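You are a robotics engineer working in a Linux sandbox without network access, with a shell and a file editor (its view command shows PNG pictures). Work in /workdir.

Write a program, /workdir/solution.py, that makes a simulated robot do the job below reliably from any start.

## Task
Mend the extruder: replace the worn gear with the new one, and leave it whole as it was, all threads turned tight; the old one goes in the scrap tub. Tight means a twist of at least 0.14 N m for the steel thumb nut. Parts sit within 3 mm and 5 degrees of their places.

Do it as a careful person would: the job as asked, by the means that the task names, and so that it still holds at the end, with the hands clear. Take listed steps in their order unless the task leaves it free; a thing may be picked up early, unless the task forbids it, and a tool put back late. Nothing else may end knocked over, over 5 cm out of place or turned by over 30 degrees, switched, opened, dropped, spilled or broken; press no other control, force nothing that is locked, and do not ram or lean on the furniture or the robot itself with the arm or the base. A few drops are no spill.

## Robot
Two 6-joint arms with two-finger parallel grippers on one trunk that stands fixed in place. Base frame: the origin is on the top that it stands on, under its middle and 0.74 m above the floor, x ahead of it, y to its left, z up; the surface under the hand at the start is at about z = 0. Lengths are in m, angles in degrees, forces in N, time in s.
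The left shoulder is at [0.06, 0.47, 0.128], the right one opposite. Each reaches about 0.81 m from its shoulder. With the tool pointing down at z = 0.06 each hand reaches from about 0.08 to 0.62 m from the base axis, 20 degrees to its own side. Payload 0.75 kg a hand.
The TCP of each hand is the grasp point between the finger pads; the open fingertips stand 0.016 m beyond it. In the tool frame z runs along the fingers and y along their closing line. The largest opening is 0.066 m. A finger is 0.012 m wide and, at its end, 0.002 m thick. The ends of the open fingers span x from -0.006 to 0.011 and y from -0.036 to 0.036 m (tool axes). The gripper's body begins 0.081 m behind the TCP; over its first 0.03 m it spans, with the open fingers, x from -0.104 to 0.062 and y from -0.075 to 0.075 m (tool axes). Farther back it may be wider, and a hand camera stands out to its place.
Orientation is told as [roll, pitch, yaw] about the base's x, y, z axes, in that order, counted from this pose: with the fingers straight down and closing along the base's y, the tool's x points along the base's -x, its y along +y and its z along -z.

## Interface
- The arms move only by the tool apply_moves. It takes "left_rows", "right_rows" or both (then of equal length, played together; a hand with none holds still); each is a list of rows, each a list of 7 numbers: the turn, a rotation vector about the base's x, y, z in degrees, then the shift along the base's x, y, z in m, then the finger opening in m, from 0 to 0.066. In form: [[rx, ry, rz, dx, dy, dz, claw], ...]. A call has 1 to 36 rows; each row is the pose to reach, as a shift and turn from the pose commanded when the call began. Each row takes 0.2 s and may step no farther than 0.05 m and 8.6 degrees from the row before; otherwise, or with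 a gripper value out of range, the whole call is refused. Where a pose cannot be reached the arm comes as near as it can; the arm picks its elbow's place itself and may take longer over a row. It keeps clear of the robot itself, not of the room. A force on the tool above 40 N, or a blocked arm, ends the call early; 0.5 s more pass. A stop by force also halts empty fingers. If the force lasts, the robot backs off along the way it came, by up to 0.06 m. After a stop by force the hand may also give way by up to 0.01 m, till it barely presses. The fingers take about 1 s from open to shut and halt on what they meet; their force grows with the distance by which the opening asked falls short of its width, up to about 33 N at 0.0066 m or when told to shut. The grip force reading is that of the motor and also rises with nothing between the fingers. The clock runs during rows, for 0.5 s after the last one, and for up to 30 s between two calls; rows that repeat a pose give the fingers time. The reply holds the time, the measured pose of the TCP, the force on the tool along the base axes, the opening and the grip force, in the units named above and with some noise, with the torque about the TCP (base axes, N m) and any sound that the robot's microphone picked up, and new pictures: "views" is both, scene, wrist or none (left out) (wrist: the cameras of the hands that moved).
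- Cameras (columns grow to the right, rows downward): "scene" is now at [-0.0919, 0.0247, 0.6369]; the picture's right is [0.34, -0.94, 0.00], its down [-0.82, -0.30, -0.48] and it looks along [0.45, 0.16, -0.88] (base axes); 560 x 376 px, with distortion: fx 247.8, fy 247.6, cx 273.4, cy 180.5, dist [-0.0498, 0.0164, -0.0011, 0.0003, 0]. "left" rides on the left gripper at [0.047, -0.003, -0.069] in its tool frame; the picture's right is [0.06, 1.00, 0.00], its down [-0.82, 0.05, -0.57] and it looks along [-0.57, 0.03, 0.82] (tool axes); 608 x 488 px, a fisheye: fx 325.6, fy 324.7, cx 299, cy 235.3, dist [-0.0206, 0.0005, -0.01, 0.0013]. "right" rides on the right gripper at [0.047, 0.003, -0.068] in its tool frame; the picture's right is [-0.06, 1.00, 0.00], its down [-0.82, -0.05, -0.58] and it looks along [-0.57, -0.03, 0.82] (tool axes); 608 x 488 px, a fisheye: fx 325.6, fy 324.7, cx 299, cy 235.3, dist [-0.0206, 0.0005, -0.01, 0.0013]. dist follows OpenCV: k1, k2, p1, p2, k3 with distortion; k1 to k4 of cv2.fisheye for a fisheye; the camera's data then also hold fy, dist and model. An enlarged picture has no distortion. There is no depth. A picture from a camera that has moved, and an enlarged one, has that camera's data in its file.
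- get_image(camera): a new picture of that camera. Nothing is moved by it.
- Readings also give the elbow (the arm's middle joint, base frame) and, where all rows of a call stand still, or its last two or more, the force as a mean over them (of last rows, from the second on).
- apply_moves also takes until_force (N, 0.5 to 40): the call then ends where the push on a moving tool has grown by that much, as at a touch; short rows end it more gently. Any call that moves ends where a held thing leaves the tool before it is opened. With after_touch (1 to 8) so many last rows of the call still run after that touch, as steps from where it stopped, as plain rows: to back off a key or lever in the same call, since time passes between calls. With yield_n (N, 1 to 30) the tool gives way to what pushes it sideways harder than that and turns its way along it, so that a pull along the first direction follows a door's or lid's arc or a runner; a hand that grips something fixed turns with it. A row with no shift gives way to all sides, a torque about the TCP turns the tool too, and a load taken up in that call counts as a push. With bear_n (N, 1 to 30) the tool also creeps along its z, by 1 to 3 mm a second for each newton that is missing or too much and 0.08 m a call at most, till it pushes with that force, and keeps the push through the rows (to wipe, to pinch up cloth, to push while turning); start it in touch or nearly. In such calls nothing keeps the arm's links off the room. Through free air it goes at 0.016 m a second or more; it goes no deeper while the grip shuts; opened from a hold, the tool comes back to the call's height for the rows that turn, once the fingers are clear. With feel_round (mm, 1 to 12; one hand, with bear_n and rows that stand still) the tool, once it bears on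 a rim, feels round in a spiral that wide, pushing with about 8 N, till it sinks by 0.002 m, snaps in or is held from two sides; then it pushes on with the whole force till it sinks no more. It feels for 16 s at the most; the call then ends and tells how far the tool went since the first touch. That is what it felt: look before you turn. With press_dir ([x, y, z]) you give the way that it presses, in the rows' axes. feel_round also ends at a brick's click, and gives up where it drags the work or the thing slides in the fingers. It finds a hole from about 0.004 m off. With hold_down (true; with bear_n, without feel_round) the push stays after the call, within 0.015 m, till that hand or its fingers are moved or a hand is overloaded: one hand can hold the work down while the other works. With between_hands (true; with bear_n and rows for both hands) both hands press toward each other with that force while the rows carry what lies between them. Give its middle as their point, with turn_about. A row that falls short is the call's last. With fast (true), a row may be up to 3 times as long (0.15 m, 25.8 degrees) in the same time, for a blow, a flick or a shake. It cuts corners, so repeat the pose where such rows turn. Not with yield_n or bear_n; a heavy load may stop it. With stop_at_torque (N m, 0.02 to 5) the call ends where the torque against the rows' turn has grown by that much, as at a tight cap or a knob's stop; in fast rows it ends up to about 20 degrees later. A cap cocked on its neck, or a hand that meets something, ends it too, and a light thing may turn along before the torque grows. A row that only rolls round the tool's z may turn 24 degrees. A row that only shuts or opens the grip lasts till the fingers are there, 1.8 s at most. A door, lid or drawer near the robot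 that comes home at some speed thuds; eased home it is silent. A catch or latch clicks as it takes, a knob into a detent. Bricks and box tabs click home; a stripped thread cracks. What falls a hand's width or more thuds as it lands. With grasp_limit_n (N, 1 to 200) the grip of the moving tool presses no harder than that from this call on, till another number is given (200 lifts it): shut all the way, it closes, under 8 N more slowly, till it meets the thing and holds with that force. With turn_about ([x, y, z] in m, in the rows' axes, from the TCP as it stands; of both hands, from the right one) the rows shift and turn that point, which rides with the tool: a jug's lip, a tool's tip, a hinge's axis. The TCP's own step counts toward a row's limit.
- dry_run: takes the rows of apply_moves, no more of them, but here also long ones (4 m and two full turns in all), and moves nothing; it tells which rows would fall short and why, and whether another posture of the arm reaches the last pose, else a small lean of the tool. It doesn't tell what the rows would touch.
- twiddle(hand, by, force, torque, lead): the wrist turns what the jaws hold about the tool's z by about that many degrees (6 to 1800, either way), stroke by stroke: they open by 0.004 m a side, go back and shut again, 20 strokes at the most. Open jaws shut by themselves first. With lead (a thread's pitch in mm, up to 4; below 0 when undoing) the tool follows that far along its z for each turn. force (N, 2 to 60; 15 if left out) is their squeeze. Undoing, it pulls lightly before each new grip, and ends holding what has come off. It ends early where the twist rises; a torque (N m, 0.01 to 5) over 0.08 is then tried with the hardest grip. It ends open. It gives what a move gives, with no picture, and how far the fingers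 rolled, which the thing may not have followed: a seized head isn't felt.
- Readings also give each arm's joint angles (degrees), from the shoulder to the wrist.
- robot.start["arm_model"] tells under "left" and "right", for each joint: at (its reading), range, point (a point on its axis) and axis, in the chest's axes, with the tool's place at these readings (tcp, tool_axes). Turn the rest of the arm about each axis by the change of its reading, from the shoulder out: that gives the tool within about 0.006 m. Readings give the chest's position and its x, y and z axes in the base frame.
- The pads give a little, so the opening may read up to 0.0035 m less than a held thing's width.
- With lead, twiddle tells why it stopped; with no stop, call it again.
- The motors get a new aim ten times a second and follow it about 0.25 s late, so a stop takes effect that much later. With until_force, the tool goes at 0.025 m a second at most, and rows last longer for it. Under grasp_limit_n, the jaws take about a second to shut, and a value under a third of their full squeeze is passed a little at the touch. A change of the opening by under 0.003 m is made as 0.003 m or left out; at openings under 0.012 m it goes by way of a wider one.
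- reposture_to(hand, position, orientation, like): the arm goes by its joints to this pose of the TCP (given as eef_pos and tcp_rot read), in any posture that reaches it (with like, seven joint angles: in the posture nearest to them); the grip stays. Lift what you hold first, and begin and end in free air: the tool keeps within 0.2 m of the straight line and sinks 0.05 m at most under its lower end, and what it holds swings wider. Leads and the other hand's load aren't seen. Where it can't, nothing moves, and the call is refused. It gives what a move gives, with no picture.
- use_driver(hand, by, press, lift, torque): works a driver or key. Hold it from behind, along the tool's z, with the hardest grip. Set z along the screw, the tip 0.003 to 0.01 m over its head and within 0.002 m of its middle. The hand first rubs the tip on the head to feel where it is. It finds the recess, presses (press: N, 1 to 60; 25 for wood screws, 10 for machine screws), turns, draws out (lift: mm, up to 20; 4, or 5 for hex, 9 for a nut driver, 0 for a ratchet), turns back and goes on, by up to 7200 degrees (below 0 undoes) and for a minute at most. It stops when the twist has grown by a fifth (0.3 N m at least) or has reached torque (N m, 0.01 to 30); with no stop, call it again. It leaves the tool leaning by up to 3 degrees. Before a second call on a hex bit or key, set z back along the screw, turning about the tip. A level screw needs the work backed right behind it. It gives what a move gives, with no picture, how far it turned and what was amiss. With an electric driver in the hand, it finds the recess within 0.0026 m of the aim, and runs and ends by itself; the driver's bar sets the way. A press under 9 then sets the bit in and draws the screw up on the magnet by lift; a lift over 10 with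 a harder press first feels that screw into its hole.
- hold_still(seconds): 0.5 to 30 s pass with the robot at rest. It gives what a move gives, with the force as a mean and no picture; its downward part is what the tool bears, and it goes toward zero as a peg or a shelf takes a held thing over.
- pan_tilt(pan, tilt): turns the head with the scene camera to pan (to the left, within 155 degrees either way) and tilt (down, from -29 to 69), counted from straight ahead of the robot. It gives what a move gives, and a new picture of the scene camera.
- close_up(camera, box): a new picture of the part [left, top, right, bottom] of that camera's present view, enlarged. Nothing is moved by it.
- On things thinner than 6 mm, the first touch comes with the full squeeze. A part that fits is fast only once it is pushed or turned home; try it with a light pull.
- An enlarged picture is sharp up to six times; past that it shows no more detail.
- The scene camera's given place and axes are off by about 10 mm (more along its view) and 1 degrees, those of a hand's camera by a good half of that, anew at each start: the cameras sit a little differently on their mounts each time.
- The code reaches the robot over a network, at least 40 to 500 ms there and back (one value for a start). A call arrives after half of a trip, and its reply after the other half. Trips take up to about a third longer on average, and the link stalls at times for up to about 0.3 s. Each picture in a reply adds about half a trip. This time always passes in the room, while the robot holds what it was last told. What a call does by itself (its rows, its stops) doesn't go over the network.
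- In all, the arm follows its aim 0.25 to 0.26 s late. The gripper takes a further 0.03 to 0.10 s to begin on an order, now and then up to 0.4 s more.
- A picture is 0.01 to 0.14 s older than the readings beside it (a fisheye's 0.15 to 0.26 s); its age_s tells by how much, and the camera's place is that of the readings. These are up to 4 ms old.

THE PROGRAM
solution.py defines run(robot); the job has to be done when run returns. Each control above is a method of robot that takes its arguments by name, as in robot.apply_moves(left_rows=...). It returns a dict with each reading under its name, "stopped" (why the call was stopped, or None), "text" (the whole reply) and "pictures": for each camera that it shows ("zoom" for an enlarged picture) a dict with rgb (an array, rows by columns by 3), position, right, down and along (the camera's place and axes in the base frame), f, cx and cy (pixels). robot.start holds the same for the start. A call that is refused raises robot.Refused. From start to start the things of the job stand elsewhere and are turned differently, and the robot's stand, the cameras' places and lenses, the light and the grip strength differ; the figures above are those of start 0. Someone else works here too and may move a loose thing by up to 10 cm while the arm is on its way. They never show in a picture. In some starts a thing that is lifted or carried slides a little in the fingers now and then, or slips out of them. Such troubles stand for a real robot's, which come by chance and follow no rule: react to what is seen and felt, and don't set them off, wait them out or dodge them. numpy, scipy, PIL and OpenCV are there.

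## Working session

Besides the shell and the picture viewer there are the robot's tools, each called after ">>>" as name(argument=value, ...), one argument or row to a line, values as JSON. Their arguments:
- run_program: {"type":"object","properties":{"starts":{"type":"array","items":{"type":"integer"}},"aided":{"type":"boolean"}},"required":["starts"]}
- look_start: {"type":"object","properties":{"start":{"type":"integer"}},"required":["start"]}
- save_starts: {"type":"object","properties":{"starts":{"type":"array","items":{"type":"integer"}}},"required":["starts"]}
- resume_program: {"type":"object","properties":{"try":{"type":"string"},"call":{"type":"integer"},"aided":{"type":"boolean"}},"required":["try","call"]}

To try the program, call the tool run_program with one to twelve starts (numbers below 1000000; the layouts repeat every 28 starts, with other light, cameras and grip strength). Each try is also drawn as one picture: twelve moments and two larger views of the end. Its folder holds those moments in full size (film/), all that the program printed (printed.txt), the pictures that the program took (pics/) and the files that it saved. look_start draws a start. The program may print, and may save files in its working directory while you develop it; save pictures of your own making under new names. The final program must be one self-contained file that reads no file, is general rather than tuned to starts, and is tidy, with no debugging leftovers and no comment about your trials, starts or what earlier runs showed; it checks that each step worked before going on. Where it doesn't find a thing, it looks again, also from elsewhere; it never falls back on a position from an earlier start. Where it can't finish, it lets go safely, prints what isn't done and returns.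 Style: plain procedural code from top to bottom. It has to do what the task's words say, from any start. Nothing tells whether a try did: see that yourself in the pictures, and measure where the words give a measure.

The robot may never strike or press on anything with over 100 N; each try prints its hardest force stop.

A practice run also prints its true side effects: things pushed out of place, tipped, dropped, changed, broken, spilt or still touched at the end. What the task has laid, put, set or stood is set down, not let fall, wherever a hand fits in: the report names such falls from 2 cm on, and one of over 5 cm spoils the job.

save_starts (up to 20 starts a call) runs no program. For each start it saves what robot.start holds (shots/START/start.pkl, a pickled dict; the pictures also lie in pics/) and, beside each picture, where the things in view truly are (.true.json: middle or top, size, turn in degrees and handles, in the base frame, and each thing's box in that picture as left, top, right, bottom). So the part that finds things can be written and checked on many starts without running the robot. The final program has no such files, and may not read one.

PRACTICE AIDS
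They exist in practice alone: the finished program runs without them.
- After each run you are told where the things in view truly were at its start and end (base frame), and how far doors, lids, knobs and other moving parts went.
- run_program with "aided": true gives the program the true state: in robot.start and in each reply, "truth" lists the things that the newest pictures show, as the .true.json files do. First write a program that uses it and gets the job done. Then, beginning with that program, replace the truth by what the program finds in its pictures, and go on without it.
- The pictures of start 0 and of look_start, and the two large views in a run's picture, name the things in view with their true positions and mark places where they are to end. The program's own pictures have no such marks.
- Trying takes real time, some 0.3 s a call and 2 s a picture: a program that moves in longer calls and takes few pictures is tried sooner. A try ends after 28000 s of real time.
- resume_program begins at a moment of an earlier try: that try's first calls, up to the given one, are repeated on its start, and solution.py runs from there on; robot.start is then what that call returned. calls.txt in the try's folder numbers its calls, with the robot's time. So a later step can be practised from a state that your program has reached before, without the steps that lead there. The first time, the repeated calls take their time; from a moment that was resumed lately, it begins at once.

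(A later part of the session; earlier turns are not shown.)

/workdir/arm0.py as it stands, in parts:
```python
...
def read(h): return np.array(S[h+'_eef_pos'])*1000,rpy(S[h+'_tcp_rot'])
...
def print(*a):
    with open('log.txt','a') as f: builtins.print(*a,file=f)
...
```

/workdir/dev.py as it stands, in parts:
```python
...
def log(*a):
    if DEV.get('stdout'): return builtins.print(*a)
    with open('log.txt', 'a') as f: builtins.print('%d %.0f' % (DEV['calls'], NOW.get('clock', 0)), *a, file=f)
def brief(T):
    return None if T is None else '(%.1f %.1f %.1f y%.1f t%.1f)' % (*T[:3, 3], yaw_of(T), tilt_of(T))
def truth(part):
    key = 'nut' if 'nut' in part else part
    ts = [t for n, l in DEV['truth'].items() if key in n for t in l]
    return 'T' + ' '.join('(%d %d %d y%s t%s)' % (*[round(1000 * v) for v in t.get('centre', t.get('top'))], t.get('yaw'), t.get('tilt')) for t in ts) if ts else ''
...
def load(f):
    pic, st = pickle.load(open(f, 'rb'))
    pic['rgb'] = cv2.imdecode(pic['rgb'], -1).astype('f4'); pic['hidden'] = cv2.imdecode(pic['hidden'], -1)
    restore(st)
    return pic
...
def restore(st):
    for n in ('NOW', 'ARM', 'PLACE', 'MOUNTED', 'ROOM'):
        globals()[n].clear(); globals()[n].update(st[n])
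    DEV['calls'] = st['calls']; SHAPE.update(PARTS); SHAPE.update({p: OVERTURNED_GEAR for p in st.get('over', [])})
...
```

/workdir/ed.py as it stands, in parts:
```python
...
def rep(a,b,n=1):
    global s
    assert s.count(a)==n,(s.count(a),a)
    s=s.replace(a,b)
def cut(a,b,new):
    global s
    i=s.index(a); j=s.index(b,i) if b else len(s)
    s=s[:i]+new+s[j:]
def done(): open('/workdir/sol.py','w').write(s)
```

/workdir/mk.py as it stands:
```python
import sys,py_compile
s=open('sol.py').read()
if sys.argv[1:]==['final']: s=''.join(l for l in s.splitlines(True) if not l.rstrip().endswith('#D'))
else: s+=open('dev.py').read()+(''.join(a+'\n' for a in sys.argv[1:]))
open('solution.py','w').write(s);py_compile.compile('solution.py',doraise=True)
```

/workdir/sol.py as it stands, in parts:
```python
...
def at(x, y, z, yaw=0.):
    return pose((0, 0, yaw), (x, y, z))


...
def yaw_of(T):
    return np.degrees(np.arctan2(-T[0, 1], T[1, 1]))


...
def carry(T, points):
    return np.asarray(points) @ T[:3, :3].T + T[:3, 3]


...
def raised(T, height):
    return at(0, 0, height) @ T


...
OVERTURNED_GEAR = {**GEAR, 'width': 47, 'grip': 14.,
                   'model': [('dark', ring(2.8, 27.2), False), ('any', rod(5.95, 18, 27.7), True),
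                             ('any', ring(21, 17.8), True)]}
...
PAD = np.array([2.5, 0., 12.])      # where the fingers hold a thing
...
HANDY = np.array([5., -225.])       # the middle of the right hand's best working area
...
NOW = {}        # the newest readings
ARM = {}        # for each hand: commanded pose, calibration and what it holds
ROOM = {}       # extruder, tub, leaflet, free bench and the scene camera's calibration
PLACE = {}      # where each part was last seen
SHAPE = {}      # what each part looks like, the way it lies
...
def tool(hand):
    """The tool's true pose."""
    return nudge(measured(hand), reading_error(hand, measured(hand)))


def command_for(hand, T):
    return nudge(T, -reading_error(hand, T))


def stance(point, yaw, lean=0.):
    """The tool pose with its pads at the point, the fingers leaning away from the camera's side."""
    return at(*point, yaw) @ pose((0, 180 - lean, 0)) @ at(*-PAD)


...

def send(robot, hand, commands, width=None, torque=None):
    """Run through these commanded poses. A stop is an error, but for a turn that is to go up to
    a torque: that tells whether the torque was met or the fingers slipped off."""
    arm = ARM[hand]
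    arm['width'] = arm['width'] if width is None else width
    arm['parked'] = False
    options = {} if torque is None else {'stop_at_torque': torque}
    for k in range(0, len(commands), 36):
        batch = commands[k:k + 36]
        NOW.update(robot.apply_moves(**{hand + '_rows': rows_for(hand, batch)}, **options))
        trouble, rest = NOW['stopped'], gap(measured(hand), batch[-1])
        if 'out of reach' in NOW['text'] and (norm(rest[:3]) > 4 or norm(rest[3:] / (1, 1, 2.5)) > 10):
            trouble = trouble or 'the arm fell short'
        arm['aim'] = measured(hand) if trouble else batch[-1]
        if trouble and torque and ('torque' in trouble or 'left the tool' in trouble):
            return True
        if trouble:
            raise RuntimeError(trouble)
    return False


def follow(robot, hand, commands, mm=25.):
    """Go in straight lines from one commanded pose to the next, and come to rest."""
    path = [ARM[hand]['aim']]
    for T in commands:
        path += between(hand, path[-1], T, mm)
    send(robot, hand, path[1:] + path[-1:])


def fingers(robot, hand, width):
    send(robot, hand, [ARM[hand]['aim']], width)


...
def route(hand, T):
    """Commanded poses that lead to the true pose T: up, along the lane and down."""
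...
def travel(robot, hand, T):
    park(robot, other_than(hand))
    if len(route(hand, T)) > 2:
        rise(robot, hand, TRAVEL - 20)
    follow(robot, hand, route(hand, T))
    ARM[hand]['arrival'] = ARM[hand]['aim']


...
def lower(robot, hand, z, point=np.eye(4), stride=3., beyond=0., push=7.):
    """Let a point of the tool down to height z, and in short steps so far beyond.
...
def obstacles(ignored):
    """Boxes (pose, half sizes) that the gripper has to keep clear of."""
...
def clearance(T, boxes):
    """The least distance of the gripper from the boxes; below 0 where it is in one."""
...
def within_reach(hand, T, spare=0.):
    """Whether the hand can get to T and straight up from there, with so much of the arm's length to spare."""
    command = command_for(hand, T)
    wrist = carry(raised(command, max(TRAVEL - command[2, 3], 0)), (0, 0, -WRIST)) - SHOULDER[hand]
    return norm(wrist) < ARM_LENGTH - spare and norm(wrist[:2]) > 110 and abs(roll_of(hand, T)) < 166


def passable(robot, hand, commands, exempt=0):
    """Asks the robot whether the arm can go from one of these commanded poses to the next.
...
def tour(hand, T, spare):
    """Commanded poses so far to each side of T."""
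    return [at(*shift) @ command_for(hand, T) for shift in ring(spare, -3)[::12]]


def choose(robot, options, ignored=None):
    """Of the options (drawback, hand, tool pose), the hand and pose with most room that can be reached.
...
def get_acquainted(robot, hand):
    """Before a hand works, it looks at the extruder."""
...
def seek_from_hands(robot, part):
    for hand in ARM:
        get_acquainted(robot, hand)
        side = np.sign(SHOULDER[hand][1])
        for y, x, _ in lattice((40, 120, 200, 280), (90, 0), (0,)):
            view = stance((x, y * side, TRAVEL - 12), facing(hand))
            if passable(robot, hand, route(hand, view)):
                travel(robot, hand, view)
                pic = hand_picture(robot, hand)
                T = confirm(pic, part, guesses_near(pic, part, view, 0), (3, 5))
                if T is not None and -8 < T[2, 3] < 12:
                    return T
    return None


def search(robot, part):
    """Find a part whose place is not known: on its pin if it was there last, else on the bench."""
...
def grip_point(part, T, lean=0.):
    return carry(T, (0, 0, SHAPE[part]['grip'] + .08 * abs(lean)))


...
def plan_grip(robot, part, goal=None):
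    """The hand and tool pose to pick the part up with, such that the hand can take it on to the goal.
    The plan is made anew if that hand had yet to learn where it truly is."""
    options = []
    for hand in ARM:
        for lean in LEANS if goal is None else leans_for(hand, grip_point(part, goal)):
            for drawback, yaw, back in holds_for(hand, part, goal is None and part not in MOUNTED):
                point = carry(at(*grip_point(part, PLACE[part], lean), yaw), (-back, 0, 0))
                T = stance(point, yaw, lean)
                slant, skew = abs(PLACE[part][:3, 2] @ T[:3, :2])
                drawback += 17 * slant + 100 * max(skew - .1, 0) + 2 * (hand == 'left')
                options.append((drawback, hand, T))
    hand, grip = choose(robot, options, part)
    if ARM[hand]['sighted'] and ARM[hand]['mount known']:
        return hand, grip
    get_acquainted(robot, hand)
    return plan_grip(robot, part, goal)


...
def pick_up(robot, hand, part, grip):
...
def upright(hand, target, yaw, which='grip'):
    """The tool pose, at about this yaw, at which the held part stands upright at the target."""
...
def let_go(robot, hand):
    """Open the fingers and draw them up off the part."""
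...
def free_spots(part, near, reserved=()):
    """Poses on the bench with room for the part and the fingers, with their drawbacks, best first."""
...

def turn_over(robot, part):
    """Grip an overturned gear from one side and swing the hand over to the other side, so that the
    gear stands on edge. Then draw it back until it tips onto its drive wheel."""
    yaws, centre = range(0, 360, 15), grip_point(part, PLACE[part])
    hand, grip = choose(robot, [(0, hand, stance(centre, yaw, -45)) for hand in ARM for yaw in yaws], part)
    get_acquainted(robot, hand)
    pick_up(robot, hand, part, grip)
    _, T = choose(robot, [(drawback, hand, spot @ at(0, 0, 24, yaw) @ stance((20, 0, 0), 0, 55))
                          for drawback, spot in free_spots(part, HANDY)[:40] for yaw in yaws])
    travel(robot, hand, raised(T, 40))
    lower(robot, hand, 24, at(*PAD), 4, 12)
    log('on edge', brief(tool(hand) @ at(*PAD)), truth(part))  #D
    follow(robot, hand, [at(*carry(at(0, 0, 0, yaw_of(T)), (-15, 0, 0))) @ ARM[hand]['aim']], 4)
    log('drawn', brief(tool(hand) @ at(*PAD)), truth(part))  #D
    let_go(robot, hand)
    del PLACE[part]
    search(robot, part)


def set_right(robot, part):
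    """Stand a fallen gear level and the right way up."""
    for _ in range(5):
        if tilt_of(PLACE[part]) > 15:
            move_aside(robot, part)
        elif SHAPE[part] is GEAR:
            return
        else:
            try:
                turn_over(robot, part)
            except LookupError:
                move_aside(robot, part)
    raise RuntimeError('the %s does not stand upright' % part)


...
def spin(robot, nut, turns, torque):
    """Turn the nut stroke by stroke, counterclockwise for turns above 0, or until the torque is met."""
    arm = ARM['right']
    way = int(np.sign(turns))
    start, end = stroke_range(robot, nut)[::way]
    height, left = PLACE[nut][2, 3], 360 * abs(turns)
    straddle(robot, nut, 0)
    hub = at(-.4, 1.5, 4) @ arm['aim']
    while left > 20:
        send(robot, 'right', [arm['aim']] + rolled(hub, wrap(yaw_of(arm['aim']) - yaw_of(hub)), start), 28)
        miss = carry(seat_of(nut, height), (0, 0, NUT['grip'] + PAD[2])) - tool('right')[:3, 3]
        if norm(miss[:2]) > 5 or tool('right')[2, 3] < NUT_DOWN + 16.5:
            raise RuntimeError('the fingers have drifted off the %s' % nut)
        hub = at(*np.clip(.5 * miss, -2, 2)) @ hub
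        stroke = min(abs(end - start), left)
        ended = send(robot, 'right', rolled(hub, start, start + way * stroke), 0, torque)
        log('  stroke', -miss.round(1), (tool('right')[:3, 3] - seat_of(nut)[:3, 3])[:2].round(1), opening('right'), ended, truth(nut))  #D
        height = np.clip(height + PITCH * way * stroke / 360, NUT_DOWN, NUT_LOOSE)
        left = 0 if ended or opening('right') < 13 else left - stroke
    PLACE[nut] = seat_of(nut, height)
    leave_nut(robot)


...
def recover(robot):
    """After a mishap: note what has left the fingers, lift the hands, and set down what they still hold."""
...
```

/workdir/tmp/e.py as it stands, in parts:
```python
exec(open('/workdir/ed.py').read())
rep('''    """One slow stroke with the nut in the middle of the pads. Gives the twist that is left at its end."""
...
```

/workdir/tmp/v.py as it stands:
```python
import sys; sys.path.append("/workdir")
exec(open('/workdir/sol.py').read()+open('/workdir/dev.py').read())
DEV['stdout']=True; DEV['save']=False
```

```bash
cd /workdir && cat > tmp/e1.py <<'EOF'
exec(open('/workdir/ed.py').read())
cut('def turn_over(robot, part):', 'def set_right(robot, part):', '''def turn_over(robot, part):
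    """Grip an overturned gear from one side and swing the hand over to the other side, so that the
    gear stands on edge. Then push it over onto its drive wheel."""
    hand, yaws = 'right', range(0, 360, 15)
    centre = grip_point(part, PLACE[part])
    _, grip = choose(robot, [(0, hand, stance(centre, yaw, -45)) for yaw in yaws], part)
    get_acquainted(robot, hand)
    pick_up(robot, hand, part, grip)
    _, T = choose(robot, [(drawback, hand, spot @ at(0, 0, 0, yaw) @ stance((20, 0, 24), 0, 50))
                          for drawback, spot in free_spots(part, HANDY)[:40] for yaw in yaws])
    travel(robot, hand, raised(T, 40))
    lower(robot, hand, 24, at(*PAD), 4, 12)
    log('on edge', brief(tool(hand) @ at(*PAD)), truth(part))  #D
    foot = at(*carry(tool(hand), PAD)[:2], 0, yaw_of(T))
    let_go(robot, hand)
    del PLACE[part]
    sweep = [command_for(hand, foot @ stance((x, 0, z), 0)) for x, z in ((30, 85), (30, 40), (-15, 40))]
    follow(robot, hand, sweep[:1])
    fingers(robot, hand, 14)
    log('before sweep', brief(tool(hand) @ at(*PAD)), truth(part))  #D
    follow(robot, hand, sweep[1:], 5)
    log('swept', brief(tool(hand) @ at(*PAD)), truth(part))  #D
    search(robot, part)


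''')
rep("            if passable(robot, hand, route(hand, view)):\n                travel(robot, hand, view)\n                pic = hand_picture", "            if passable(robot, hand, route(hand, view) + tour(hand, view, 15)):\n                travel(robot, hand, view)\n                pic = hand_picture")
done()
EOF
cat ed.py; python3 tmp/e1.py && grep -n "def turn_over" -A32 sol.py | head -50; cat runs/061*/log.txt | tail -60; cat dev.py; cat drop.py
```

```text
s=open('/workdir/sol.py').read()
def rep(a,b,n=1):
    global s
    assert s.count(a)==n,(s.count(a),a)
    s=s.replace(a,b)
def cut(a,b,new):
    global s
    i=s.index(a); j=s.index(b,i) if b else len(s)
    s=s[:i]+new+s[j:]
def done(): open('/workdir/sol.py','w').write(s)
1142:def turn_over(robot, part):
1143-    """Grip an overturned gear from one side and swing the hand over to the other side, so that the
1144-    gear stands on edge. Then push it over onto its drive wheel."""
1145-    hand, yaws = 'right', range(0, 360, 15)
1146-    centre = grip_point(part, PLACE[part])
1147-    _, grip = choose(robot, [(0, hand, stance(centre, yaw, -45)) for yaw in yaws], part)
1148-    get_acquainted(robot, hand)
1149-    pick_up(robot, hand, part, grip)
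1150-    _, T = choose(robot, [(drawback, hand, spot @ at(0, 0, 0, yaw) @ stance((20, 0, 24), 0, 50))
1151-                          for drawback, spot in free_spots(part, HANDY)[:40] for yaw in yaws])
1152-    travel(robot, hand, raised(T, 40))
1153-    lower(robot, hand, 24, at(*PAD), 4, 12)
1154-    log('on edge', brief(tool(hand) @ at(*PAD)), truth(part))  #D
1155-    foot = at(*carry(tool(hand), PAD)[:2], 0, yaw_of(T))
1156-    let_go(robot, hand)
1157-    del PLACE[part]
1158-    sweep = [command_for(hand, foot @ stance((x, 0, z), 0)) for x, z in ((30, 85), (30, 40), (-15, 40))]
1159-    follow(robot, hand, sweep[:1])
1160-    fingers(robot, hand, 14)
1161-    log('before sweep', brief(tool(hand) @ at(*PAD)), truth(part))  #D
1162-    follow(robot, hand, sweep[1:], 5)
1163-    log('swept', brief(tool(hand) @ at(*PAD)), truth(part))  #D
1164-    search(robot, part)
1165-
1166-
1167-def set_right(robot, part):
1168-    """Stand a fallen gear level and the right way up."""
1169-    for _ in range(5):
1170-        if tilt_of(PLACE[part]) > 15:
1171-            move_aside(robot, part)
1172-        elif SHAPE[part] is GEAR:
1173-            return
1174-        else:
50 96   lower [ -14.2 -212.1   29.9] [-0.7  0.4  0.3] [0.2, 0.8, 4.4]
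51 97 gripped new gear 46.4 [-0.2 -0.2 -0.1  0.6 -0.2 -0.2] 27.6
53 99 choose right (-5.8 -210.0 32.9 y120.0 t55.0) roll 38 cost -39.1 8
56 112   lower [ -10.  -203.2   59.5] [0.1 0.5 0.4] [-0.5, 0.6, 5.4]
57 113   lower [  -9.5 -202.8   54.9] [-0.3  0.1  1. ] [-0.9, 1.4, 3.8]
58 114   lower [ -10.4 -202.8   51.1] [0.5 0.1 0.8] [-1.7, 1.3, 4.7]
59 116   lower [  -9.9 -203.2   47.2] [-0.   0.5  0.7] [-1.8, 1.0, 4.6]
60 117   lower [  -9.8 -203.7   43.3] [-0.1  1.   0.6] [-1.4, 1.3, 4.1]
61 118   lower [  -9.4 -202.9   39.5] [-0.4  0.2  0.4] [-0.8, 1.9, 3.6]
62 119   lower [  -9.4 -203.7   34.8] [-0.5  1.   1.1] [-1.5, 1.1, 4.2]
63 120   lower [  -9.3 -202.1   32.6] [-0.6 -0.5 -0.6] [0.3, -1.3, 8.4]
64 121   lower [  -9.9 -199.4   32.5] [-0.  -3.1 -4.4] [-2.7, -4.1, 17.7]
64 121 on edge (-9.9 -199.4 32.5 y120.0 t55.8) T(3 -215 24 y26.0 t92)
65 123 drawn (-2.3 -209.9 32.1 y120.1 t55.6) T(10 -225 24 y29.0 t90)
73 136 tub (94.5 147.5 30.0 y-0.0 t0.0) T(95 150 4 y-90.0 tNone) (95 150 15 y-90.0 t0)
73 136 leaflet (246.3 -109.7 0.0 y1.7 t0.0) 211 T(243 -105 142 y-88.0 t0)
78 136 search seek_from_head new gear None T(9 -231 24 y29.0 t90)
83 146   TEXT ["right hand out of reach, approached as far as the arm can: row 7 (row 7: the arm would meet the robot's body; short by 0.011 m and 0.0 degrees)"]
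83 150 TROUBLE set_right new gear RuntimeError('the arm fell short') T(9 -231 24 y29.0 t90)
92 160 tub (94.5 147.5 30.0 y-0.0 t0.0) T(95 150 4 y-90.0 tNone) (95 150 15 y-90.0 t0)
92 160 leaflet (246.3 -109.7 0.0 y1.7 t0.0) 211 T(243 -105 142 y-88.0 t0)
97 160 search seek_from_head new gear None T(9 -231 24 y29.0 t90)
102 171   TEXT ["right hand out of reach, approached as far as the arm can: row 7 (row 7: the arm would meet the robot's body; short by 0.01 m and 0.0 degrees)"]
102 175 TROUBLE set_right new gear RuntimeError('the arm fell short') T(9 -231 24 y29.0 t90)
111 185 tub (94.5 147.5 30.0 y-0.0 t0.0) T(95 150 4 y-90.0 tNone) (95 150 15 y-90.0 t0)
111 185 leaflet (246.3 -109.7 0.0 y1.7 t0.0) 211 T(243 -105 142 y-88.0 t0)
116 185 search seek_from_head new gear None T(9 -231 24 y29.0 t90)
121 196   TEXT ["right hand out of reach, approached as far as the arm can: row 7 (row 7: the arm would meet the robot's body; short by 0.008 m and 0.0 degrees)"]
121 200 TROUBLE set_right new gear RuntimeError('the arm fell short') T(9 -231 24 y29.0 t90)
130 209 tub (94.5 147.5 30.0 y-0.0 t0.0) T(95 150 4 y-90.0 tNone) (95 150 15 y-90.0 t0)
130 209 leaflet (246.3 -109.7 0.0 y1.7 t0.0) 211 T(243 -105 142 y-88.0 t0)
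135 209 search seek_from_head new gear None T(9 -231 24 y29.0 t90)
138 220   fit new gear False (191.2 -49.5 7.4 y-0.5 t25.1) 37 0.37 True
138 220   fit new gear True (212.2 -63.6 4.6 y-4.6 t36.1) 31 0.36 True
140 220   TEXT ["right hand out of reach, approached as far as the arm can: row 7 (row 7: the arm would meet the robot's body; short by 0.008 m and 0.0 degrees)"]
140 224 TROUBLE set_right new gear RuntimeError('the arm fell short') T(9 -231 24 y29.0 t90)
149 234 tub (94.5 147.5 30.0 y-0.0 t0.0) T(95 150 4 y-90.0 tNone) (95 150 15 y-90.0 t0)
149 234 leaflet (247.2 -110.5 0.0 y1.1 t0.0) 211 T(243 -105 142 y-88.0 t0)
154 234 search seek_from_head new gear None T(9 -231 24 y29.0 t90)
157 244   fit new gear False (211.7 -57.8 3.9 y-4.2 t31.7) 37 0.35 True
159 244   TEXT ["right hand out of reach, approached as far as the arm can: row 7 (row 7: the arm would meet the robot's body; short by 0.007 m and 0.0 degrees)"]
159 249 TROUBLE set_right new gear RuntimeError('the arm fell short') T(9 -231 24 y29.0 t90)
168 258 tub (94.5 147.5 30.0 y-0.0 t0.0) T(95 150 4 y-90.0 tNone) (95 150 15 y-90.0 t0)
168 258 leaflet (246.3 -109.7 0.0 y1.7 t0.0) 211 T(243 -105 142 y-88.0 t0)
170 258   fit new gear False (222.6 -286.7 3.6 y5.3 t34.4) 81 0.36 True
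173 258 search seek_from_head new gear None T(9 -231 24 y29.0 t90)
178 269   TEXT ["right hand out of reach, approached as far as the arm can: row 7 (row 7: the arm would meet the robot's body; short by 0.004 m and 0.0 degrees)"]
178 273 TROUBLE set_right new gear RuntimeError('the arm fell short') T(9 -231 24 y29.0 t90)
187 283 tub (94.5 147.5 30.0 y-0.0 t0.0) T(95 150 4 y-90.0 tNone) (95 150 15 y-90.0 t0)
187 283 leaflet (247.2 -110.5 0.0 y1.1 t0.0) 211 T(243 -105 142 y-88.0 t0)
192 283 search seek_from_head new gear None T(9 -231 24 y29.0 t90)
197 293   TEXT ["right hand out of reach, approached as far as the arm can: row 7 (row 7: the arm would meet the robot's body; short by 0.004 m and 0.0 degrees)"]
197 298 TROUBLE set_right new gear RuntimeError('the arm fell short') T(9 -231 24 y29.0 t90)
206 308 tub (94.5 147.5 30.0 y-0.0 t0.0) T(95 150 4 y-90.0 tNone) (95 150 15 y-90.0 t0)
206 308 leaflet (246.3 -109.7 0.0 y1.7 t0.0) 211 T(243 -105 142 y-88.0 t0)
211 308 search seek_from_head new gear None T(9 -231 24 y29.0 t90)
216 318   TEXT ["right hand out of reach, approached as far as the arm can: row 7 (row 7: the arm would meet the robot's body; short by 0.005 m and 0.0 degrees)"]
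216 323 TROUBLE set_right new gear RuntimeError('the arm fell short') T(9 -231 24 y29.0 t90)
216 323 FINAL T(9 -231 24 y29.0 t90)
216 323 END real 401


# ============================ dev hooks
import pickle, time, traceback, builtins, copy
np.set_printoptions(suppress=True, linewidth=200)
DEV = {'calls': 0, 'truth': {}, 'n': 0, 't0': time.time(), 'stage': 0, 'save': True}
def log(*a):
    if DEV.get('stdout'): return builtins.print(*a)
    with open('log.txt', 'a') as f: builtins.print('%d %.0f' % (DEV['calls'], NOW.get('clock', 0)), *a, file=f)
def brief(T):
    return None if T is None else '(%.1f %.1f %.1f y%.1f t%.1f)' % (*T[:3, 3], yaw_of(T), tilt_of(T))
def truth(part):
    key = 'nut' if 'nut' in part else part
    ts = [t for n, l in DEV['truth'].items() if key in n for t in l]
    return 'T' + ' '.join('(%d %d %d y%s t%s)' % (*[round(1000 * v) for v in t.get('centre', t.get('top'))], t.get('yaw'), t.get('tilt')) for t in ts) if ts else ''
def drawn(pic, model, T, scale=1):
    im = cv2.resize(pic['rgb'].astype('u1'), None, fx=scale, fy=scale, interpolation=cv2.INTER_CUBIC)
    for kind, points, normals, where in outlines(pic, model, T, 4):
        e, tr = find_edges(pic, kind, where, normals, 3)
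        for a, b, t in zip(where, e, tr):
            u = ((a + .5) * scale - .5).round().astype(int)
            cv2.circle(im, tuple(map(int, u)), scale // 2, (0, 255, 0) if t > .3 and norm(a - b) < 1.3 else (255, 0, 255) if t > .3 else (255, 0, 0), -1)
    return im
def keep(name, pic, model=None, T=None):
    if not DEV['save']: return
    base = 'k%04d_%s' % (DEV['calls'], name)
    if model is None:
        pickle.dump(({**pic, 'rgb': cv2.imencode('.png', pic['rgb'].astype('u1'))[1], 'hidden': cv2.imencode('.png', pic['hidden'])[1]}, state()), open(base + '.pkl', 'wb'))
    else:
        cv2.imwrite(base + '.jpg', drawn(pic, model, T)[..., ::-1], [cv2.IMWRITE_JPEG_QUALITY, 92])
def load(f):
    pic, st = pickle.load(open(f, 'rb'))
    pic['rgb'] = cv2.imdecode(pic['rgb'], -1).astype('f4'); pic['hidden'] = cv2.imdecode(pic['hidden'], -1)
    restore(st)
    return pic
def keep_map(image, wood):
    if DEV['save']: cv2.imwrite('k%04d_map.jpg' % DEV['calls'], np.vstack([image, image * np.where(wood, .3, 1)[..., None]])[::-1, ::-1, ::-1].astype('u1'))
def state(full=False):
    return {'NOW': {k: v for k, v in NOW.items() if k not in ('pictures', 'arm_model')}, 'ARM': ARM, 'PLACE': PLACE, 'MOUNTED': MOUNTED,
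            'ROOM': {k: v for k, v in ROOM.items() if full or k != 'bench'}, 'calls': DEV['calls'], 'over': [p for p in SHAPE if SHAPE[p] is OVERTURNED_GEAR]}
def restore(st):
    for n in ('NOW', 'ARM', 'PLACE', 'MOUNTED', 'ROOM'):
        globals()[n].clear(); globals()[n].update(st[n])
    DEV['calls'] = st['calls']; SHAPE.update(PARTS); SHAPE.update({p: OVERTURNED_GEAR for p in st.get('over', [])})
def stage(robot, action, part):
    log('==== STAGE', action.__name__, part, 'real %.0f' % (time.time() - DEV['t0']))
    pickle.dump({**state(True), 'step': STEPS.index((action, part)) if (action, part) in STEPS else None}, open('s%04d.pkl' % DEV['calls'], 'wb'))
class Counted:
    def __init__(self, robot): self.r = robot; self.start = robot.start; self.Refused = robot.Refused; self.note(robot.start)
    def note(self, r):
        new = {}
        for t in r.get('truth', []): new.setdefault(t['name'], []).append(t)
        if new: DEV['truth'] = new
    def __getattr__(self, n):
        def call(**k):
            DEV['calls'] += 1
            r = getattr(self.r, n)(**k); self.note(r)
            extra = [l for l in r['text'].split('\n') if any(w in l for w in ('sound', 'thud', 'click', 'crack', 'heard', 'reach,', 'stopped'))]
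            if extra and n != 'dry_run': log('  TEXT', extra)
            return r
        return call
real_run = run
def run(robot):
    robot = Counted(robot)
    try: main(robot)
    except Exception: log('CRASH', traceback.format_exc()); raise
    log('END real %.0f' % (time.time() - DEV['t0']))
def main(robot): real_run(robot)
def resume(robot, f, last=None):
    st = pickle.load(open('/workdir/runs/' + f, 'rb')); restore(st); NOW.update(robot.start)
    for action, part in STEPS[st['step']:last]: persist(robot, action, part)
def midway(robot, f, *steps):
    load('/workdir/runs/' + f); NOW.update(robot.start)
    for action, part in steps: persist(robot, action, part)
def main(robot):
    global STEPS
    rng = np.random.default_rng(int(abs(sum(robot.start['left_joint angles']) * 1000 + 77777 * robot.start['right_eef_pos'][0])) + SEED)
    def toss(robot, part):
        hand, grip = plan_grip(robot, part)
        pick_up(robot, hand, part, grip)
        arm = ARM[hand]
        rise(robot, hand, TRAVEL - 20)
        T = stance((rng.uniform(60, 120), min(ROOM['extruder'][1, 3] - 130, -200) - rng.uniform(0, 30), TRAVEL - 12), 90, rng.uniform(-15, 30))
        travel(robot, hand, T)
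        d = rng.uniform(-1, 1, 3) * (4, 12, 0)
        send(robot, hand, [at(*d * k) @ arm['aim'] for k in range(3)], 19)
        send(robot, hand, [arm['aim']] * 5, 30)
        arm['holds'] = None
        log('DROP', brief(tool(hand)))
        survey(robot)
        log('LANDED', truth(part))
    STEPS = [(look_over, 'bench')] + [(toss, 'new gear')] * 6
    global persist
    plain = persist
    def persist(robot, action, thing):
        stage(robot, action, thing)
        try:
            if thing in SHAPE and thing not in PLACE:
                search(robot, thing)
            action(robot, thing)
            return True
        except (RuntimeError, LookupError, robot.Refused) as trouble:
            log('TROUBLE', action.__name__, thing, repr(trouble), truth(thing))
            return action is withdraw
    global print
    print = lambda *a: None
    real_run(robot)
```

```bash
cd /workdir && cat > tmp/e1.py <<'EOF'
exec(open('/workdir/ed.py').read())
rep("stance((20, 0, 24), 0, 50))", "stance((30, 0, 24), 0, 55))")
rep("((30, 85), (30, 40), (-15, 40))", "((20, 85), (20, 40), (-40, 40))")
done()
EOF
python3 tmp/e1.py && python3 mk.py 'def main(robot):
    restore(pickle.load(open("/workdir/runs/060_start237/s0036.pkl","rb"))); NOW.update(robot.start)
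    persist(robot, set_right, "new gear"); log("FINAL", truth("new gear"))'; head -3 runs/061*/log.txt; grep -n "^36\b\|^ *36" runs/060_start237/calls.txt | head -3
```

```text
36 67 ==== STAGE set_right new gear real 71
38 67 tub (94.5 147.5 30.0 y-0.0 t0.0) T(95 150 4 y-90.0 tNone) (95 150 15 y-90.0 t0)
38 67 leaflet (246.3 -109.7 0.0 y1.7 t0.0) 211 T(243 -105 142 y-88.0 t0)
36:36 67.4 s close_up
```

>>> resume_program(
  try="060_start237",
  call=36,
  aided=true,
)

```text
start 237: the program ran to its end; ended at 820 s after 455 calls; force stops 0; side effects: none; picture: runs/062_start237/film.png
truly, at the start (base frame, m): new gear middle [0.186, -0.373, 0.014], turned 22.0 degrees; gear bridge middle [0.095, -0.12, 0.09], turned -90.0 degrees; steel thumb nut middle [0.095, -0.066, 0.101], turned -90.0 degrees; steel thumb nut middle [0.095, -0.174, 0.101], turned -90.0 degrees; worn gear middle [0.095, -0.128, 0.062], turned -90.0 degrees; scrap tub top [0.095, 0.15, 0.004], turned -90.0 degrees; leaflet middle [0.243, -0.105, 0.142], turned -88.0 degrees; gear holder middle [0.105, -0.31, 0.009], turned -90.0 degrees
truly, at the end (base frame, m): new gear middle [-0.003, -0.209, 0.024], turned 16.0 degrees; gear bridge middle [0.095, -0.12, 0.09], turned -90.0 degrees; steel thumb nut middle [0.095, -0.066, 0.101], turned -90.0 degrees; steel thumb nut middle [0.095, -0.174, 0.101], turned -90.0 degrees; worn gear middle [0.095, -0.128, 0.062], turned -90.0 degrees; scrap tub top [0.095, 0.15, 0.004], turned -90.0 degrees; scrap tub middle [0.095, 0.15, 0.015], turned -90.0 degrees; leaflet middle [0.243, -0.105, 0.142], turned -88.0 degrees; gear holder middle [0.105, -0.31, 0.009], turned -90.0 degrees
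Gave up: the new gear was not found.
```

```bash
cd /workdir && grep -v "fit\|lower\|tub\|leaflet" runs/062*/log.txt | head -30; ls runs/062*/ | head -40
```

```text
36 67 ==== STAGE set_right new gear real 0
39 67 search seek_from_head new gear (-17.3 -226.0 0.0 y0.1 t0.2) T(-16 -225 14 y-37.0 t180)
40 67 choose right (-19.9 -216.1 20.7 y105.0 t45.0) roll -2 cost -5.8 8
43 79 look new gear (-12.2 -221.9 9.4 y0.1 t0.8) T(-16 -225 14 y-37.0 t180)
44 86   approach [ 0.6   0.3  -0.38 -1.51  1.17 -2.45]
45 86 look new gear (-12.2 -222.3 9.2 y-0.2 t1.1) T(-16 -225 14 y-37.0 t180)
46 90   approach [-0.    0.23 -0.54 -1.25 -0.16 -1.81]
47 93   approach [ 0.02  0.2   0.06 -0.45  0.44 -0.81]
51 98 gripped new gear 46.4 [-0.2 -0.2 -0.4 -0.  -0.8  0.1] 27.6
53 99 choose right (-5.6 -199.1 32.9 y105.0 t55.0) roll 3 cost -39.8 8
64 121 on edge (-8.5 -186.4 34.6 y105.0 t56.5) T(-2 -208 24 y14.0 t91)
68 125   TEXT ["right hand out of reach, approached as far as the arm can: row 1 (row 1: the arm can't take that pose from this posture; short by 0.004 m and 6.0 degrees)"]
68 126 TROUBLE set_right new gear RuntimeError('the arm fell short') T(-3 -209 24 y16.0 t90)
82 139 search seek_from_head new gear None T(-3 -209 24 y16.0 t90)
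109 194 mount left 123 0.5 [ 0.33 -0.26  0.2  -0.8   3.1  -1.1 ]
109 194 bearings left 374 0.95 change [-2.48  4.91  3.78 -8.45 -4.55  6.92]
131 230 search seek_from_hands new gear None T(-3 -209 24 y16.0 t90)
131 230 TROUBLE set_right new gear RuntimeError('the new gear was not found') T(-3 -209 24 y16.0 t90)
145 240 search seek_from_head new gear None T(-3 -209 24 y16.0 t90)
191 326 search seek_from_hands new gear None T(-3 -209 24 y16.0 t90)
191 326 TROUBLE set_right new gear RuntimeError('the new gear was not found') T(-3 -209 24 y16.0 t90)
205 336 search seek_from_head new gear None T(-3 -209 24 y16.0 t90)
251 425 search seek_from_hands new gear None T(-3 -209 24 y16.0 t90)
251 425 TROUBLE set_right new gear RuntimeError('the new gear was not found') T(-3 -209 24 y16.0 t90)
265 434 search seek_from_head new gear None T(-3 -209 24 y16.0 t90)
311 524 search seek_from_hands new gear None T(-3 -209 24 y16.0 t90)
311 524 TROUBLE set_right new gear RuntimeError('the new gear was not found') T(-3 -209 24 y16.0 t90)
325 534 search seek_from_head new gear None T(-3 -209 24 y16.0 t90)
371 623 search seek_from_hands new gear None T(-3 -209 24 y16.0 t90)
371 623 TROUBLE set_right new gear RuntimeError('the new gear was not found') T(-3 -209 24 y16.0 t90)
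calls.txt
film
film.png
k0037_scene.pkl
k0038_map.jpg
k0038_scene.pkl
k0039_scene.pkl
k0043_part.jpg
k0043_right.pkl
k0045_part.jpg
k0045_right.pkl
k0076_scene.pkl
k0077_map.jpg
k0077_scene.pkl
k0078_scene.pkl
k0079_scene.pkl
k0080_scene.pkl
k0081_scene.pkl
k0082_scene.pkl
k0085_right.pkl
k0089_right.pkl
k0092_right.pkl
k0095_right.pkl
k0098_right.pkl
k0101_right.pkl
k0104_right.pkl
k0109_bearings.jpg
k0109_left.pkl
k0112_left.pkl
k0116_left.pkl
k0119_left.pkl
k0122_left.pkl
k0125_left.pkl
k0128_left.pkl
k0131_left.pkl
k0139_scene.pkl
k0140_map.jpg
k0140_scene.pkl
k0141_scene.pkl
k0142_scene.pkl
```

```bash
cd /workdir && cat > tmp/e1.py <<'EOF'
exec(open('/workdir/ed.py').read())
cut('def turn_over(robot, part):', 'def set_right(robot, part):', '''def turn_over(robot, part):
    """Grip an overturned gear from one side and swing the hand over to the other side, so that the
    gear stands on edge. Then push it over onto its drive wheel."""
    hand, centre = 'right', grip_point(part, PLACE[part])
    _, grip = choose(robot, [(0, hand, stance(centre, yaw, -45)) for yaw in range(0, 360, 15)], part)
    get_acquainted(robot, hand)
    pick_up(robot, hand, part, grip)
    _, T = choose(robot, [(drawback, hand, spot @ stance((30, 0, 24), 0, 55))
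                          for drawback, spot in free_spots(part, HANDY)])
    travel(robot, hand, raised(T, 40))
    lower(robot, hand, 24, at(*PAD), 4, 12)
    log('on edge', brief(tool(hand) @ at(*PAD)), truth(part), NOW['right_joint angles'])  #D
    x, y, _ = carry(tool(hand), PAD)
    let_go(robot, hand)
    del PLACE[part]
    sweep = [command_for(hand, stance((x + dx, y, z), 0)) for dx, z in ((20, 85), (20, 40), (-40, 40))]
    follow(robot, hand, sweep[:1])
    fingers(robot, hand, 14)
    log('before sweep', brief(tool(hand) @ at(*PAD)), truth(part))  #D
    follow(robot, hand, sweep[1:], 5)
    log('swept', brief(tool(hand) @ at(*PAD)), truth(part))  #D
    search(robot, part)


''')
done()
EOF
python3 tmp/e1.py && cat > sr.py <<'EOF'
def main(robot):
    restore(pickle.load(open("/workdir/runs/" + STATE, "rb"))); NOW.update(robot.start)
    for attempt in range(3):
        try:
            if attempt: recover(robot)
            if "new gear" not in PLACE: search(robot, "new gear")
            set_right(robot, "new gear"); break
        except (RuntimeError, LookupError, robot.Refused) as trouble:
            log("TROUBLE", repr(trouble), truth("new gear"))
            if "not found" in str(trouble): break
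    log("FINAL", truth("new gear"))
EOF
python3 mk.py "STATE='060_start237/s0036.pkl'" "$(cat sr.py)"
```

```text
(no output)
```

>>> resume_program(
  try="060_start237",
  call=36,
  aided=true,
)

```text
start 237: the program ran to its end; ended at 218 s after 78 calls; force stops 0; side effects: ex gear is still touched; picture: runs/063_start237/film.png
truly, at the start (base frame, m): new gear middle [0.186, -0.373, 0.014], turned 22.0 degrees; gear bridge middle [0.095, -0.12, 0.09], turned -90.0 degrees; steel thumb nut middle [0.095, -0.066, 0.101], turned -90.0 degrees; steel thumb nut middle [0.095, -0.174, 0.101], turned -90.0 degrees; worn gear middle [0.095, -0.128, 0.062], turned -90.0 degrees; scrap tub top [0.095, 0.15, 0.004], turned -90.0 degrees; leaflet middle [0.243, -0.105, 0.142], turned -88.0 degrees; gear holder middle [0.105, -0.31, 0.009], turned -90.0 degrees
truly, at the end (base frame, m): new gear middle [0.076, -0.225, 0.176], turned -132.0 degrees; gear bridge middle [0.095, -0.12, 0.09], turned -90.0 degrees; steel thumb nut middle [0.095, -0.066, 0.101], turned -90.0 degrees; steel thumb nut middle [0.095, -0.174, 0.101], turned -90.0 degrees; worn gear middle [0.095, -0.128, 0.062], turned -90.0 degrees; scrap tub top [0.095, 0.15, 0.004], turned -90.0 degrees; gear holder middle [0.105, -0.31, 0.009], turned -90.0 degrees; leaflet middle [0.243, -0.105, 0.142], turned -88.0 degrees; scrap tub middle [0.095, 0.15, 0.015], turned -90.0 degrees
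```

```bash
cd /workdir && grep -v "fit\|lower\|tub\|leaflet" runs/063*/log.txt | head -50
```

```text
39 67 search seek_from_head new gear (-17.3 -226.0 0.0 y0.1 t0.2) T(-16 -225 14 y-37.0 t180)
40 67 choose right (-19.9 -216.1 20.7 y105.0 t45.0) roll -2 cost -5.8 8
43 79 look new gear (-12.0 -221.8 9.3 y-0.1 t1.1) T(-16 -225 14 y-37.0 t180)
44 85   approach [ 0.55  0.09 -0.36 -1.17  0.59 -2.41]
45 85 look new gear (-11.9 -221.7 9.0 y0.3 t0.9) T(-16 -225 14 y-37.0 t180)
46 89   approach [ 0.4   0.26 -0.38 -1.45  0.19 -2.11]
47 92   approach [ 0.3   0.33  0.18 -0.25  0.19 -0.41]
51 97 gripped new gear 46.4 [-0.3 -0.2 -0.3  0.  -0.1 -1. ] 27.9
53 99 choose right (31.6 -220.0 32.9 y-0.0 t55.0) roll -128 cost -37.3 8
64 121 on edge (39.7 -220.1 35.8 y0.3 t55.4) T(31 -229 24 y-75.0 t80) [128.0, 16.3, 0.0, 131.0, -43.0, 81.1, 151.4]
69 129 before sweep (59.8 -222.5 80.4 y0.2 t1.1) T(72 -226 16 y-133.0 t148)
70 135 swept (2.1 -226.9 37.4 y-0.1 t0.8) T(72 -226 16 y-133.0 t148)
80 145 search seek_from_head new gear None T(72 -226 16 y-133.0 t148)
93 174 search seek_from_hands new gear (64.5 -227.7 5.1 y1.5 t31.4) T(72 -226 16 y-133.0 t148)
94 174 choose right (66.0 -228.4 28.8 y-170.0 t22.0) roll 83 cost 2.3 8
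97 186 look new gear (72.5 -224.0 8.0 y0.4 t31.2) T(72 -226 16 y-133.0 t148)
98 192   approach [ 0.16  0.05 -0.02 -0.25 -0.21 -2.7 ]
99 192 look new gear (72.6 -224.0 7.5 y1.3 t31.0) T(72 -226 16 y-133.0 t148)
100 196   approach [ 0.27 -0.1  -0.19 -0.32 -0.33 -2.64]
105 202 gripped new gear 46.699999999999996 [ 0.   0.1 -0.   1.1  0.3 -1.5] 28.3
106 204 TROUBLE LookupError('no hand gets there') T(75 -231 49 y-133.0 t149)
110 212 TROUBLE LookupError('no hand gets there') T(76 -227 156 y-132.0 t149)
114 218 TROUBLE LookupError('no hand gets there') T(76 -225 176 y-132.0 t150)
114 218 FINAL T(76 -225 176 y-132.0 t150)
114 218 END real 186
```

```bash
cd /workdir && sed -n 60,82p runs/063*/calls.txt; sed -n 104,116p runs/063*/calls.txt; ls runs/063*/film; grep -n "lower" runs/063*/log.txt | sed -n 4,16p
```

```text
60 116.8 s apply_moves
61 117.9 s apply_moves
62 119.0 s apply_moves
63 120.1 s apply_moves
64 121.2 s apply_moves
65 122.0 s apply_moves
66 123.1 s apply_moves
67 125.2 s apply_moves
68 127.8 s apply_moves
69 129.3 s apply_moves
70 134.7 s apply_moves
71 137.8 s apply_moves
72 143.9 s apply_moves
73 144.8 s reposture_to
74 144.9 s close_up
75 145.2 s close_up
76 146.8 s close_up
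77 147.6 s close_up
78 148.4 s close_up
79 149.2 s close_up
80 150.0 s close_up
81 150.8 s dry_run
82 155.9 s apply_moves
104 200.6 s apply_moves
105 202.4 s apply_moves
106 204.3 s apply_moves
107 207.4 s apply_moves
108 207.6 s dry_run
109 211.5 s apply_moves
110 212.3 s reposture_to
111 215.4 s apply_moves
112 215.6 s dry_run
113 217.3 s apply_moves
114 218.1 s reposture_to
00_67s.png
01_78s.png
02_92s.png
03_99s.png
04_117s.png
05_123s.png
06_144s.png
07_156s.png
08_174s.png
09_185s.png
10_207s.png
11_218s.png
35:57 114   lower [  39.5 -221.2   59.2] [0.5 1.1 0.8] [0.8, -1.4, 4.0]
36:58 115   lower [  39.1 -220.5   55.5] [0.9 0.4 0.5] [-2.9, 0.7, 4.2]
37:59 116   lower [  39.1 -220.    51.9] [0.9 0.  0.1] [-1.6, 0.5, 3.7]
38:60 117   lower [  39.8 -221.3   47.4] [0.2 1.2 0.6] [-1.7, 0.8, 4.4]
39:61 118   lower [  39.6 -221.1   44. ] [ 0.4  1.  -0. ] [-0.8, 0.1, 4.0]
40:62 119   lower [  39.4 -221.1   39.1] [0.6 1.  0.9] [-0.8, 0.7, 4.3]
41:63 120   lower [  39.3 -221.    35.9] [0.7 0.9 0.1] [-0.5, 0.0, 5.6]
42:64 121   lower [  39.7 -220.1   35.8] [ 0.4  0.1 -3.7] [-2.3, -2.2, 18.6]
86:101 197   lower [  74.5 -224.3   40.8] [ 0.7  0.1 -0.2] [-2.3, 0.0, 4.8]
87:102 198   lower [  74.9 -225.2   36.2] [ 0.3  1.  -0.6] [-1.9, -1.7, 10.8]
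88:103 200   lower [  74.7 -225.3   34. ] [ 0.5  1.1 -2.2] [-2.2, -8.7, 17.6]
89:104 201   lower [  74.9 -226.3   32.3] [ 0.3  2.1 -2.4] [-2.3, -10.9, 20.4]
```

View /workdir/runs/063_start237/film.png

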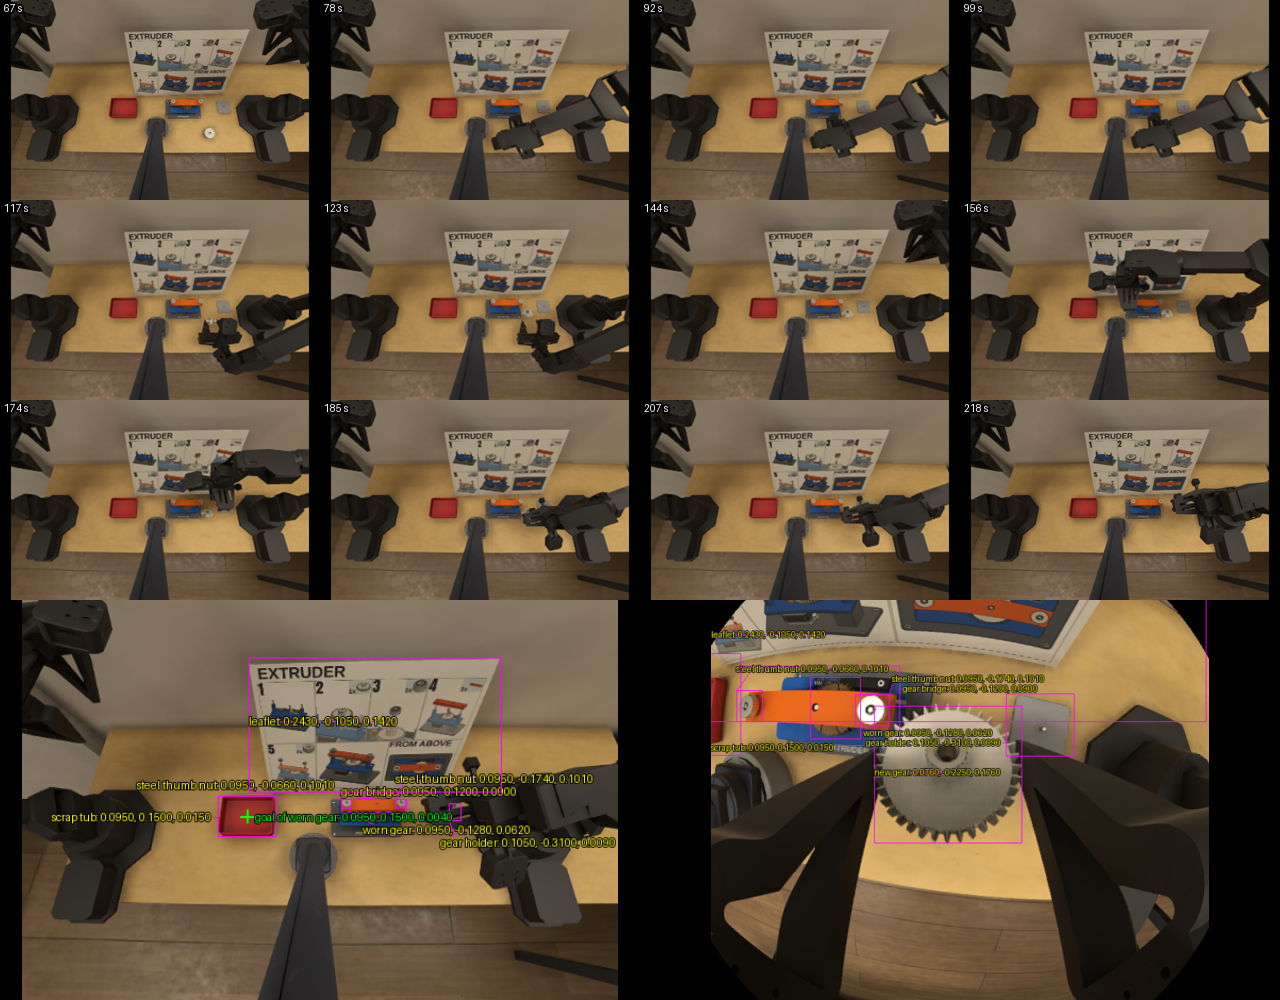

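```bash
cd /workdir && ls runs/063*/*.pkl | tail -5; cat > tmp/t1.py <<'EOF'
exec(open('/workdir/tmp/v.py').read())
st=pickle.load(open('/workdir/runs/060_start237/s0036.pkl','rb')); bench=st['ROOM'].get('bench')
load('/workdir/runs/063_start237/k0099_right.pkl')
ROOM['bench']=bench
print(SHAPE['new gear'] is OVERTURNED_GEAR, brief(PLACE['new gear']), brief(tool('right')))
g=inv(raised(tool('right'),-12))@PLACE.pop('new gear')
print(g.round(2))
ARM['right']['first grip']=ARM['right']['grip']=g; ARM['right']['holds']='new gear'
sp=free_spots('new gear',HANDY); print(len(sp), [ (round(d,1),brief(T)) for d,T in sp[:3]])
for yaw in range(0,360,60):
    T=sp[0][1]@upright('right',np.eye(4),yaw,'first grip'); print(brief(T), within_reach('right',T,10), clearance(T,obstacles(None)))
EOF
python3 tmp/t1.py
```

```text
runs/063_start237/k0087_right.pkl
runs/063_start237/k0090_right.pkl
runs/063_start237/k0093_right.pkl
runs/063_start237/k0097_right.pkl
runs/063_start237/k0099_right.pkl
True (72.5 -224.0 8.0 y0.4 t31.2) (74.2 -224.5 46.3 y-170.0 t22.0)
[[  0.59   0.15   0.8  -11.38]
 [  0.15  -0.99   0.08  -0.9 ]
 [  0.8    0.07  -0.6   23.81]
 [  0.     0.     0.     1.  ]]
396 [(np.float64(-23.9), '(50.0 -250.0 0.0 y-0.0 t0.0)'), (np.float64(-22.3), '(30.0 -280.0 0.0 y-0.0 t0.0)'), (np.float64(-21.1), '(50.0 -240.0 0.0 y-0.0 t0.0)')]
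(62.1 -251.3 23.4 y-2.2 t53.0) True -37.9590383838067
(57.2 -240.2 23.4 y57.8 t53.0) True -27.111179317256727
(45.1 -238.9 23.4 y117.8 t53.0) True -14.634890040276115
(37.9 -248.7 23.4 y177.8 t53.0) True -12.32358277184153
(42.8 -259.8 23.4 y-122.2 t53.0) True -12.32358277184153
(54.9 -261.1 23.4 y-62.2 t53.0) False -12.32358277184153
```

```bash
cd /workdir && cat > tmp/e1.py <<'EOF'
exec(open('/workdir/ed.py').read())
cut('def turn_over(robot, part):', 'def set_right(robot, part):', '''def turn_over(robot, part):
    """Grip an overturned gear from one side and swing the hand over to the other side, so that the
    gear stands on edge. Then draw it on with a loose grip, until it leans onto its drive wheel."""
    hand, centre = 'right', grip_point(part, PLACE[part])
    _, grip = choose(robot, [(0, hand, stance(centre, yaw, -45)) for yaw in range(0, 360, 15)], part)
    get_acquainted(robot, hand)
    pick_up(robot, hand, part, grip)
    _, T = choose(robot, [(drawback, hand, spot @ stance((25, 0, 24), 0, 50))
                          for drawback, spot in free_spots(part, HANDY)])
    travel(robot, hand, raised(T, 40))
    lower(robot, hand, 24, at(*PAD), 4, 12)
    log('on edge', brief(tool(hand) @ at(*PAD)), truth(part), NOW['right_joint angles'])  #D
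    try:
        send(robot, hand, [at(-2 * k, 0, -k) @ ARM[hand]['aim'] for k in range(9)], grasp_limit_n=5)
        log('drawn', brief(tool(hand) @ at(*PAD)), truth(part), NOW['right_ft_force'], NOW['right_gripper_force'])  #D
    finally:
        send(robot, hand, [ARM[hand]['aim']], 60, grasp_limit_n=200)
    log('opened', brief(tool(hand) @ at(*PAD)), truth(part))  #D
    ARM[hand]['holds'] = None
    search(robot, part)


''')
rep("def send(robot, hand, commands, width=None, torque=None):", "def send(robot, hand, commands, width=None, **options):")
rep("    options = {} if torque is None else {'stop_at_torque': torque}\n", "")
rep("if trouble and torque and ('torque'", "if trouble and 'stop_at_torque' in options and ('torque'")
rep("start + way * stroke), 0, torque)", "start + way * stroke), 0, stop_at_torque=torque)")
rep("""                drawback += 17 * slant + 100 * max(skew - .1, 0) + 2 * (hand == 'left')
                options.append((drawback, hand, T))
""", """                drawback += 17 * slant + 100 * max(skew - .1, 0) + 2 * (hand == 'left')
                if slant < .7:
                    options.append((drawback, hand, T))
""")
done()
EOF
python3 tmp/e1.py && grep -n "torque" sol.py | head -30; python3 mk.py "STATE='060_start237/s0036.pkl'" "$(cat sr.py)"
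```

```text
490:    a torque: that tells whether the torque was met or the fingers slipped off."""
501:        if trouble and 'stop_at_torque' in options and ('torque' in trouble or 'left the tool' in trouble):
1274:    torque = 0.
1277:        torque = max(torque, abs(NOW['right_moment'][2]))
1278:    log('twist', nut, degrees, torque, gap(measured('right'), ARM['right']['aim'])[2].round(1), opening('right'), truth(nut))  #D
1280:    return torque
1311:def spin(robot, nut, turns, torque):
1312:    """Turn the nut stroke by stroke, counterclockwise for turns above 0, or until the torque is met."""
1326:        ended = send(robot, 'right', rolled(hub, start, start + way * stroke), 0, stop_at_torque=torque)
1368:        firm = [torque for torque in twists if torque >= TIGHT]
```

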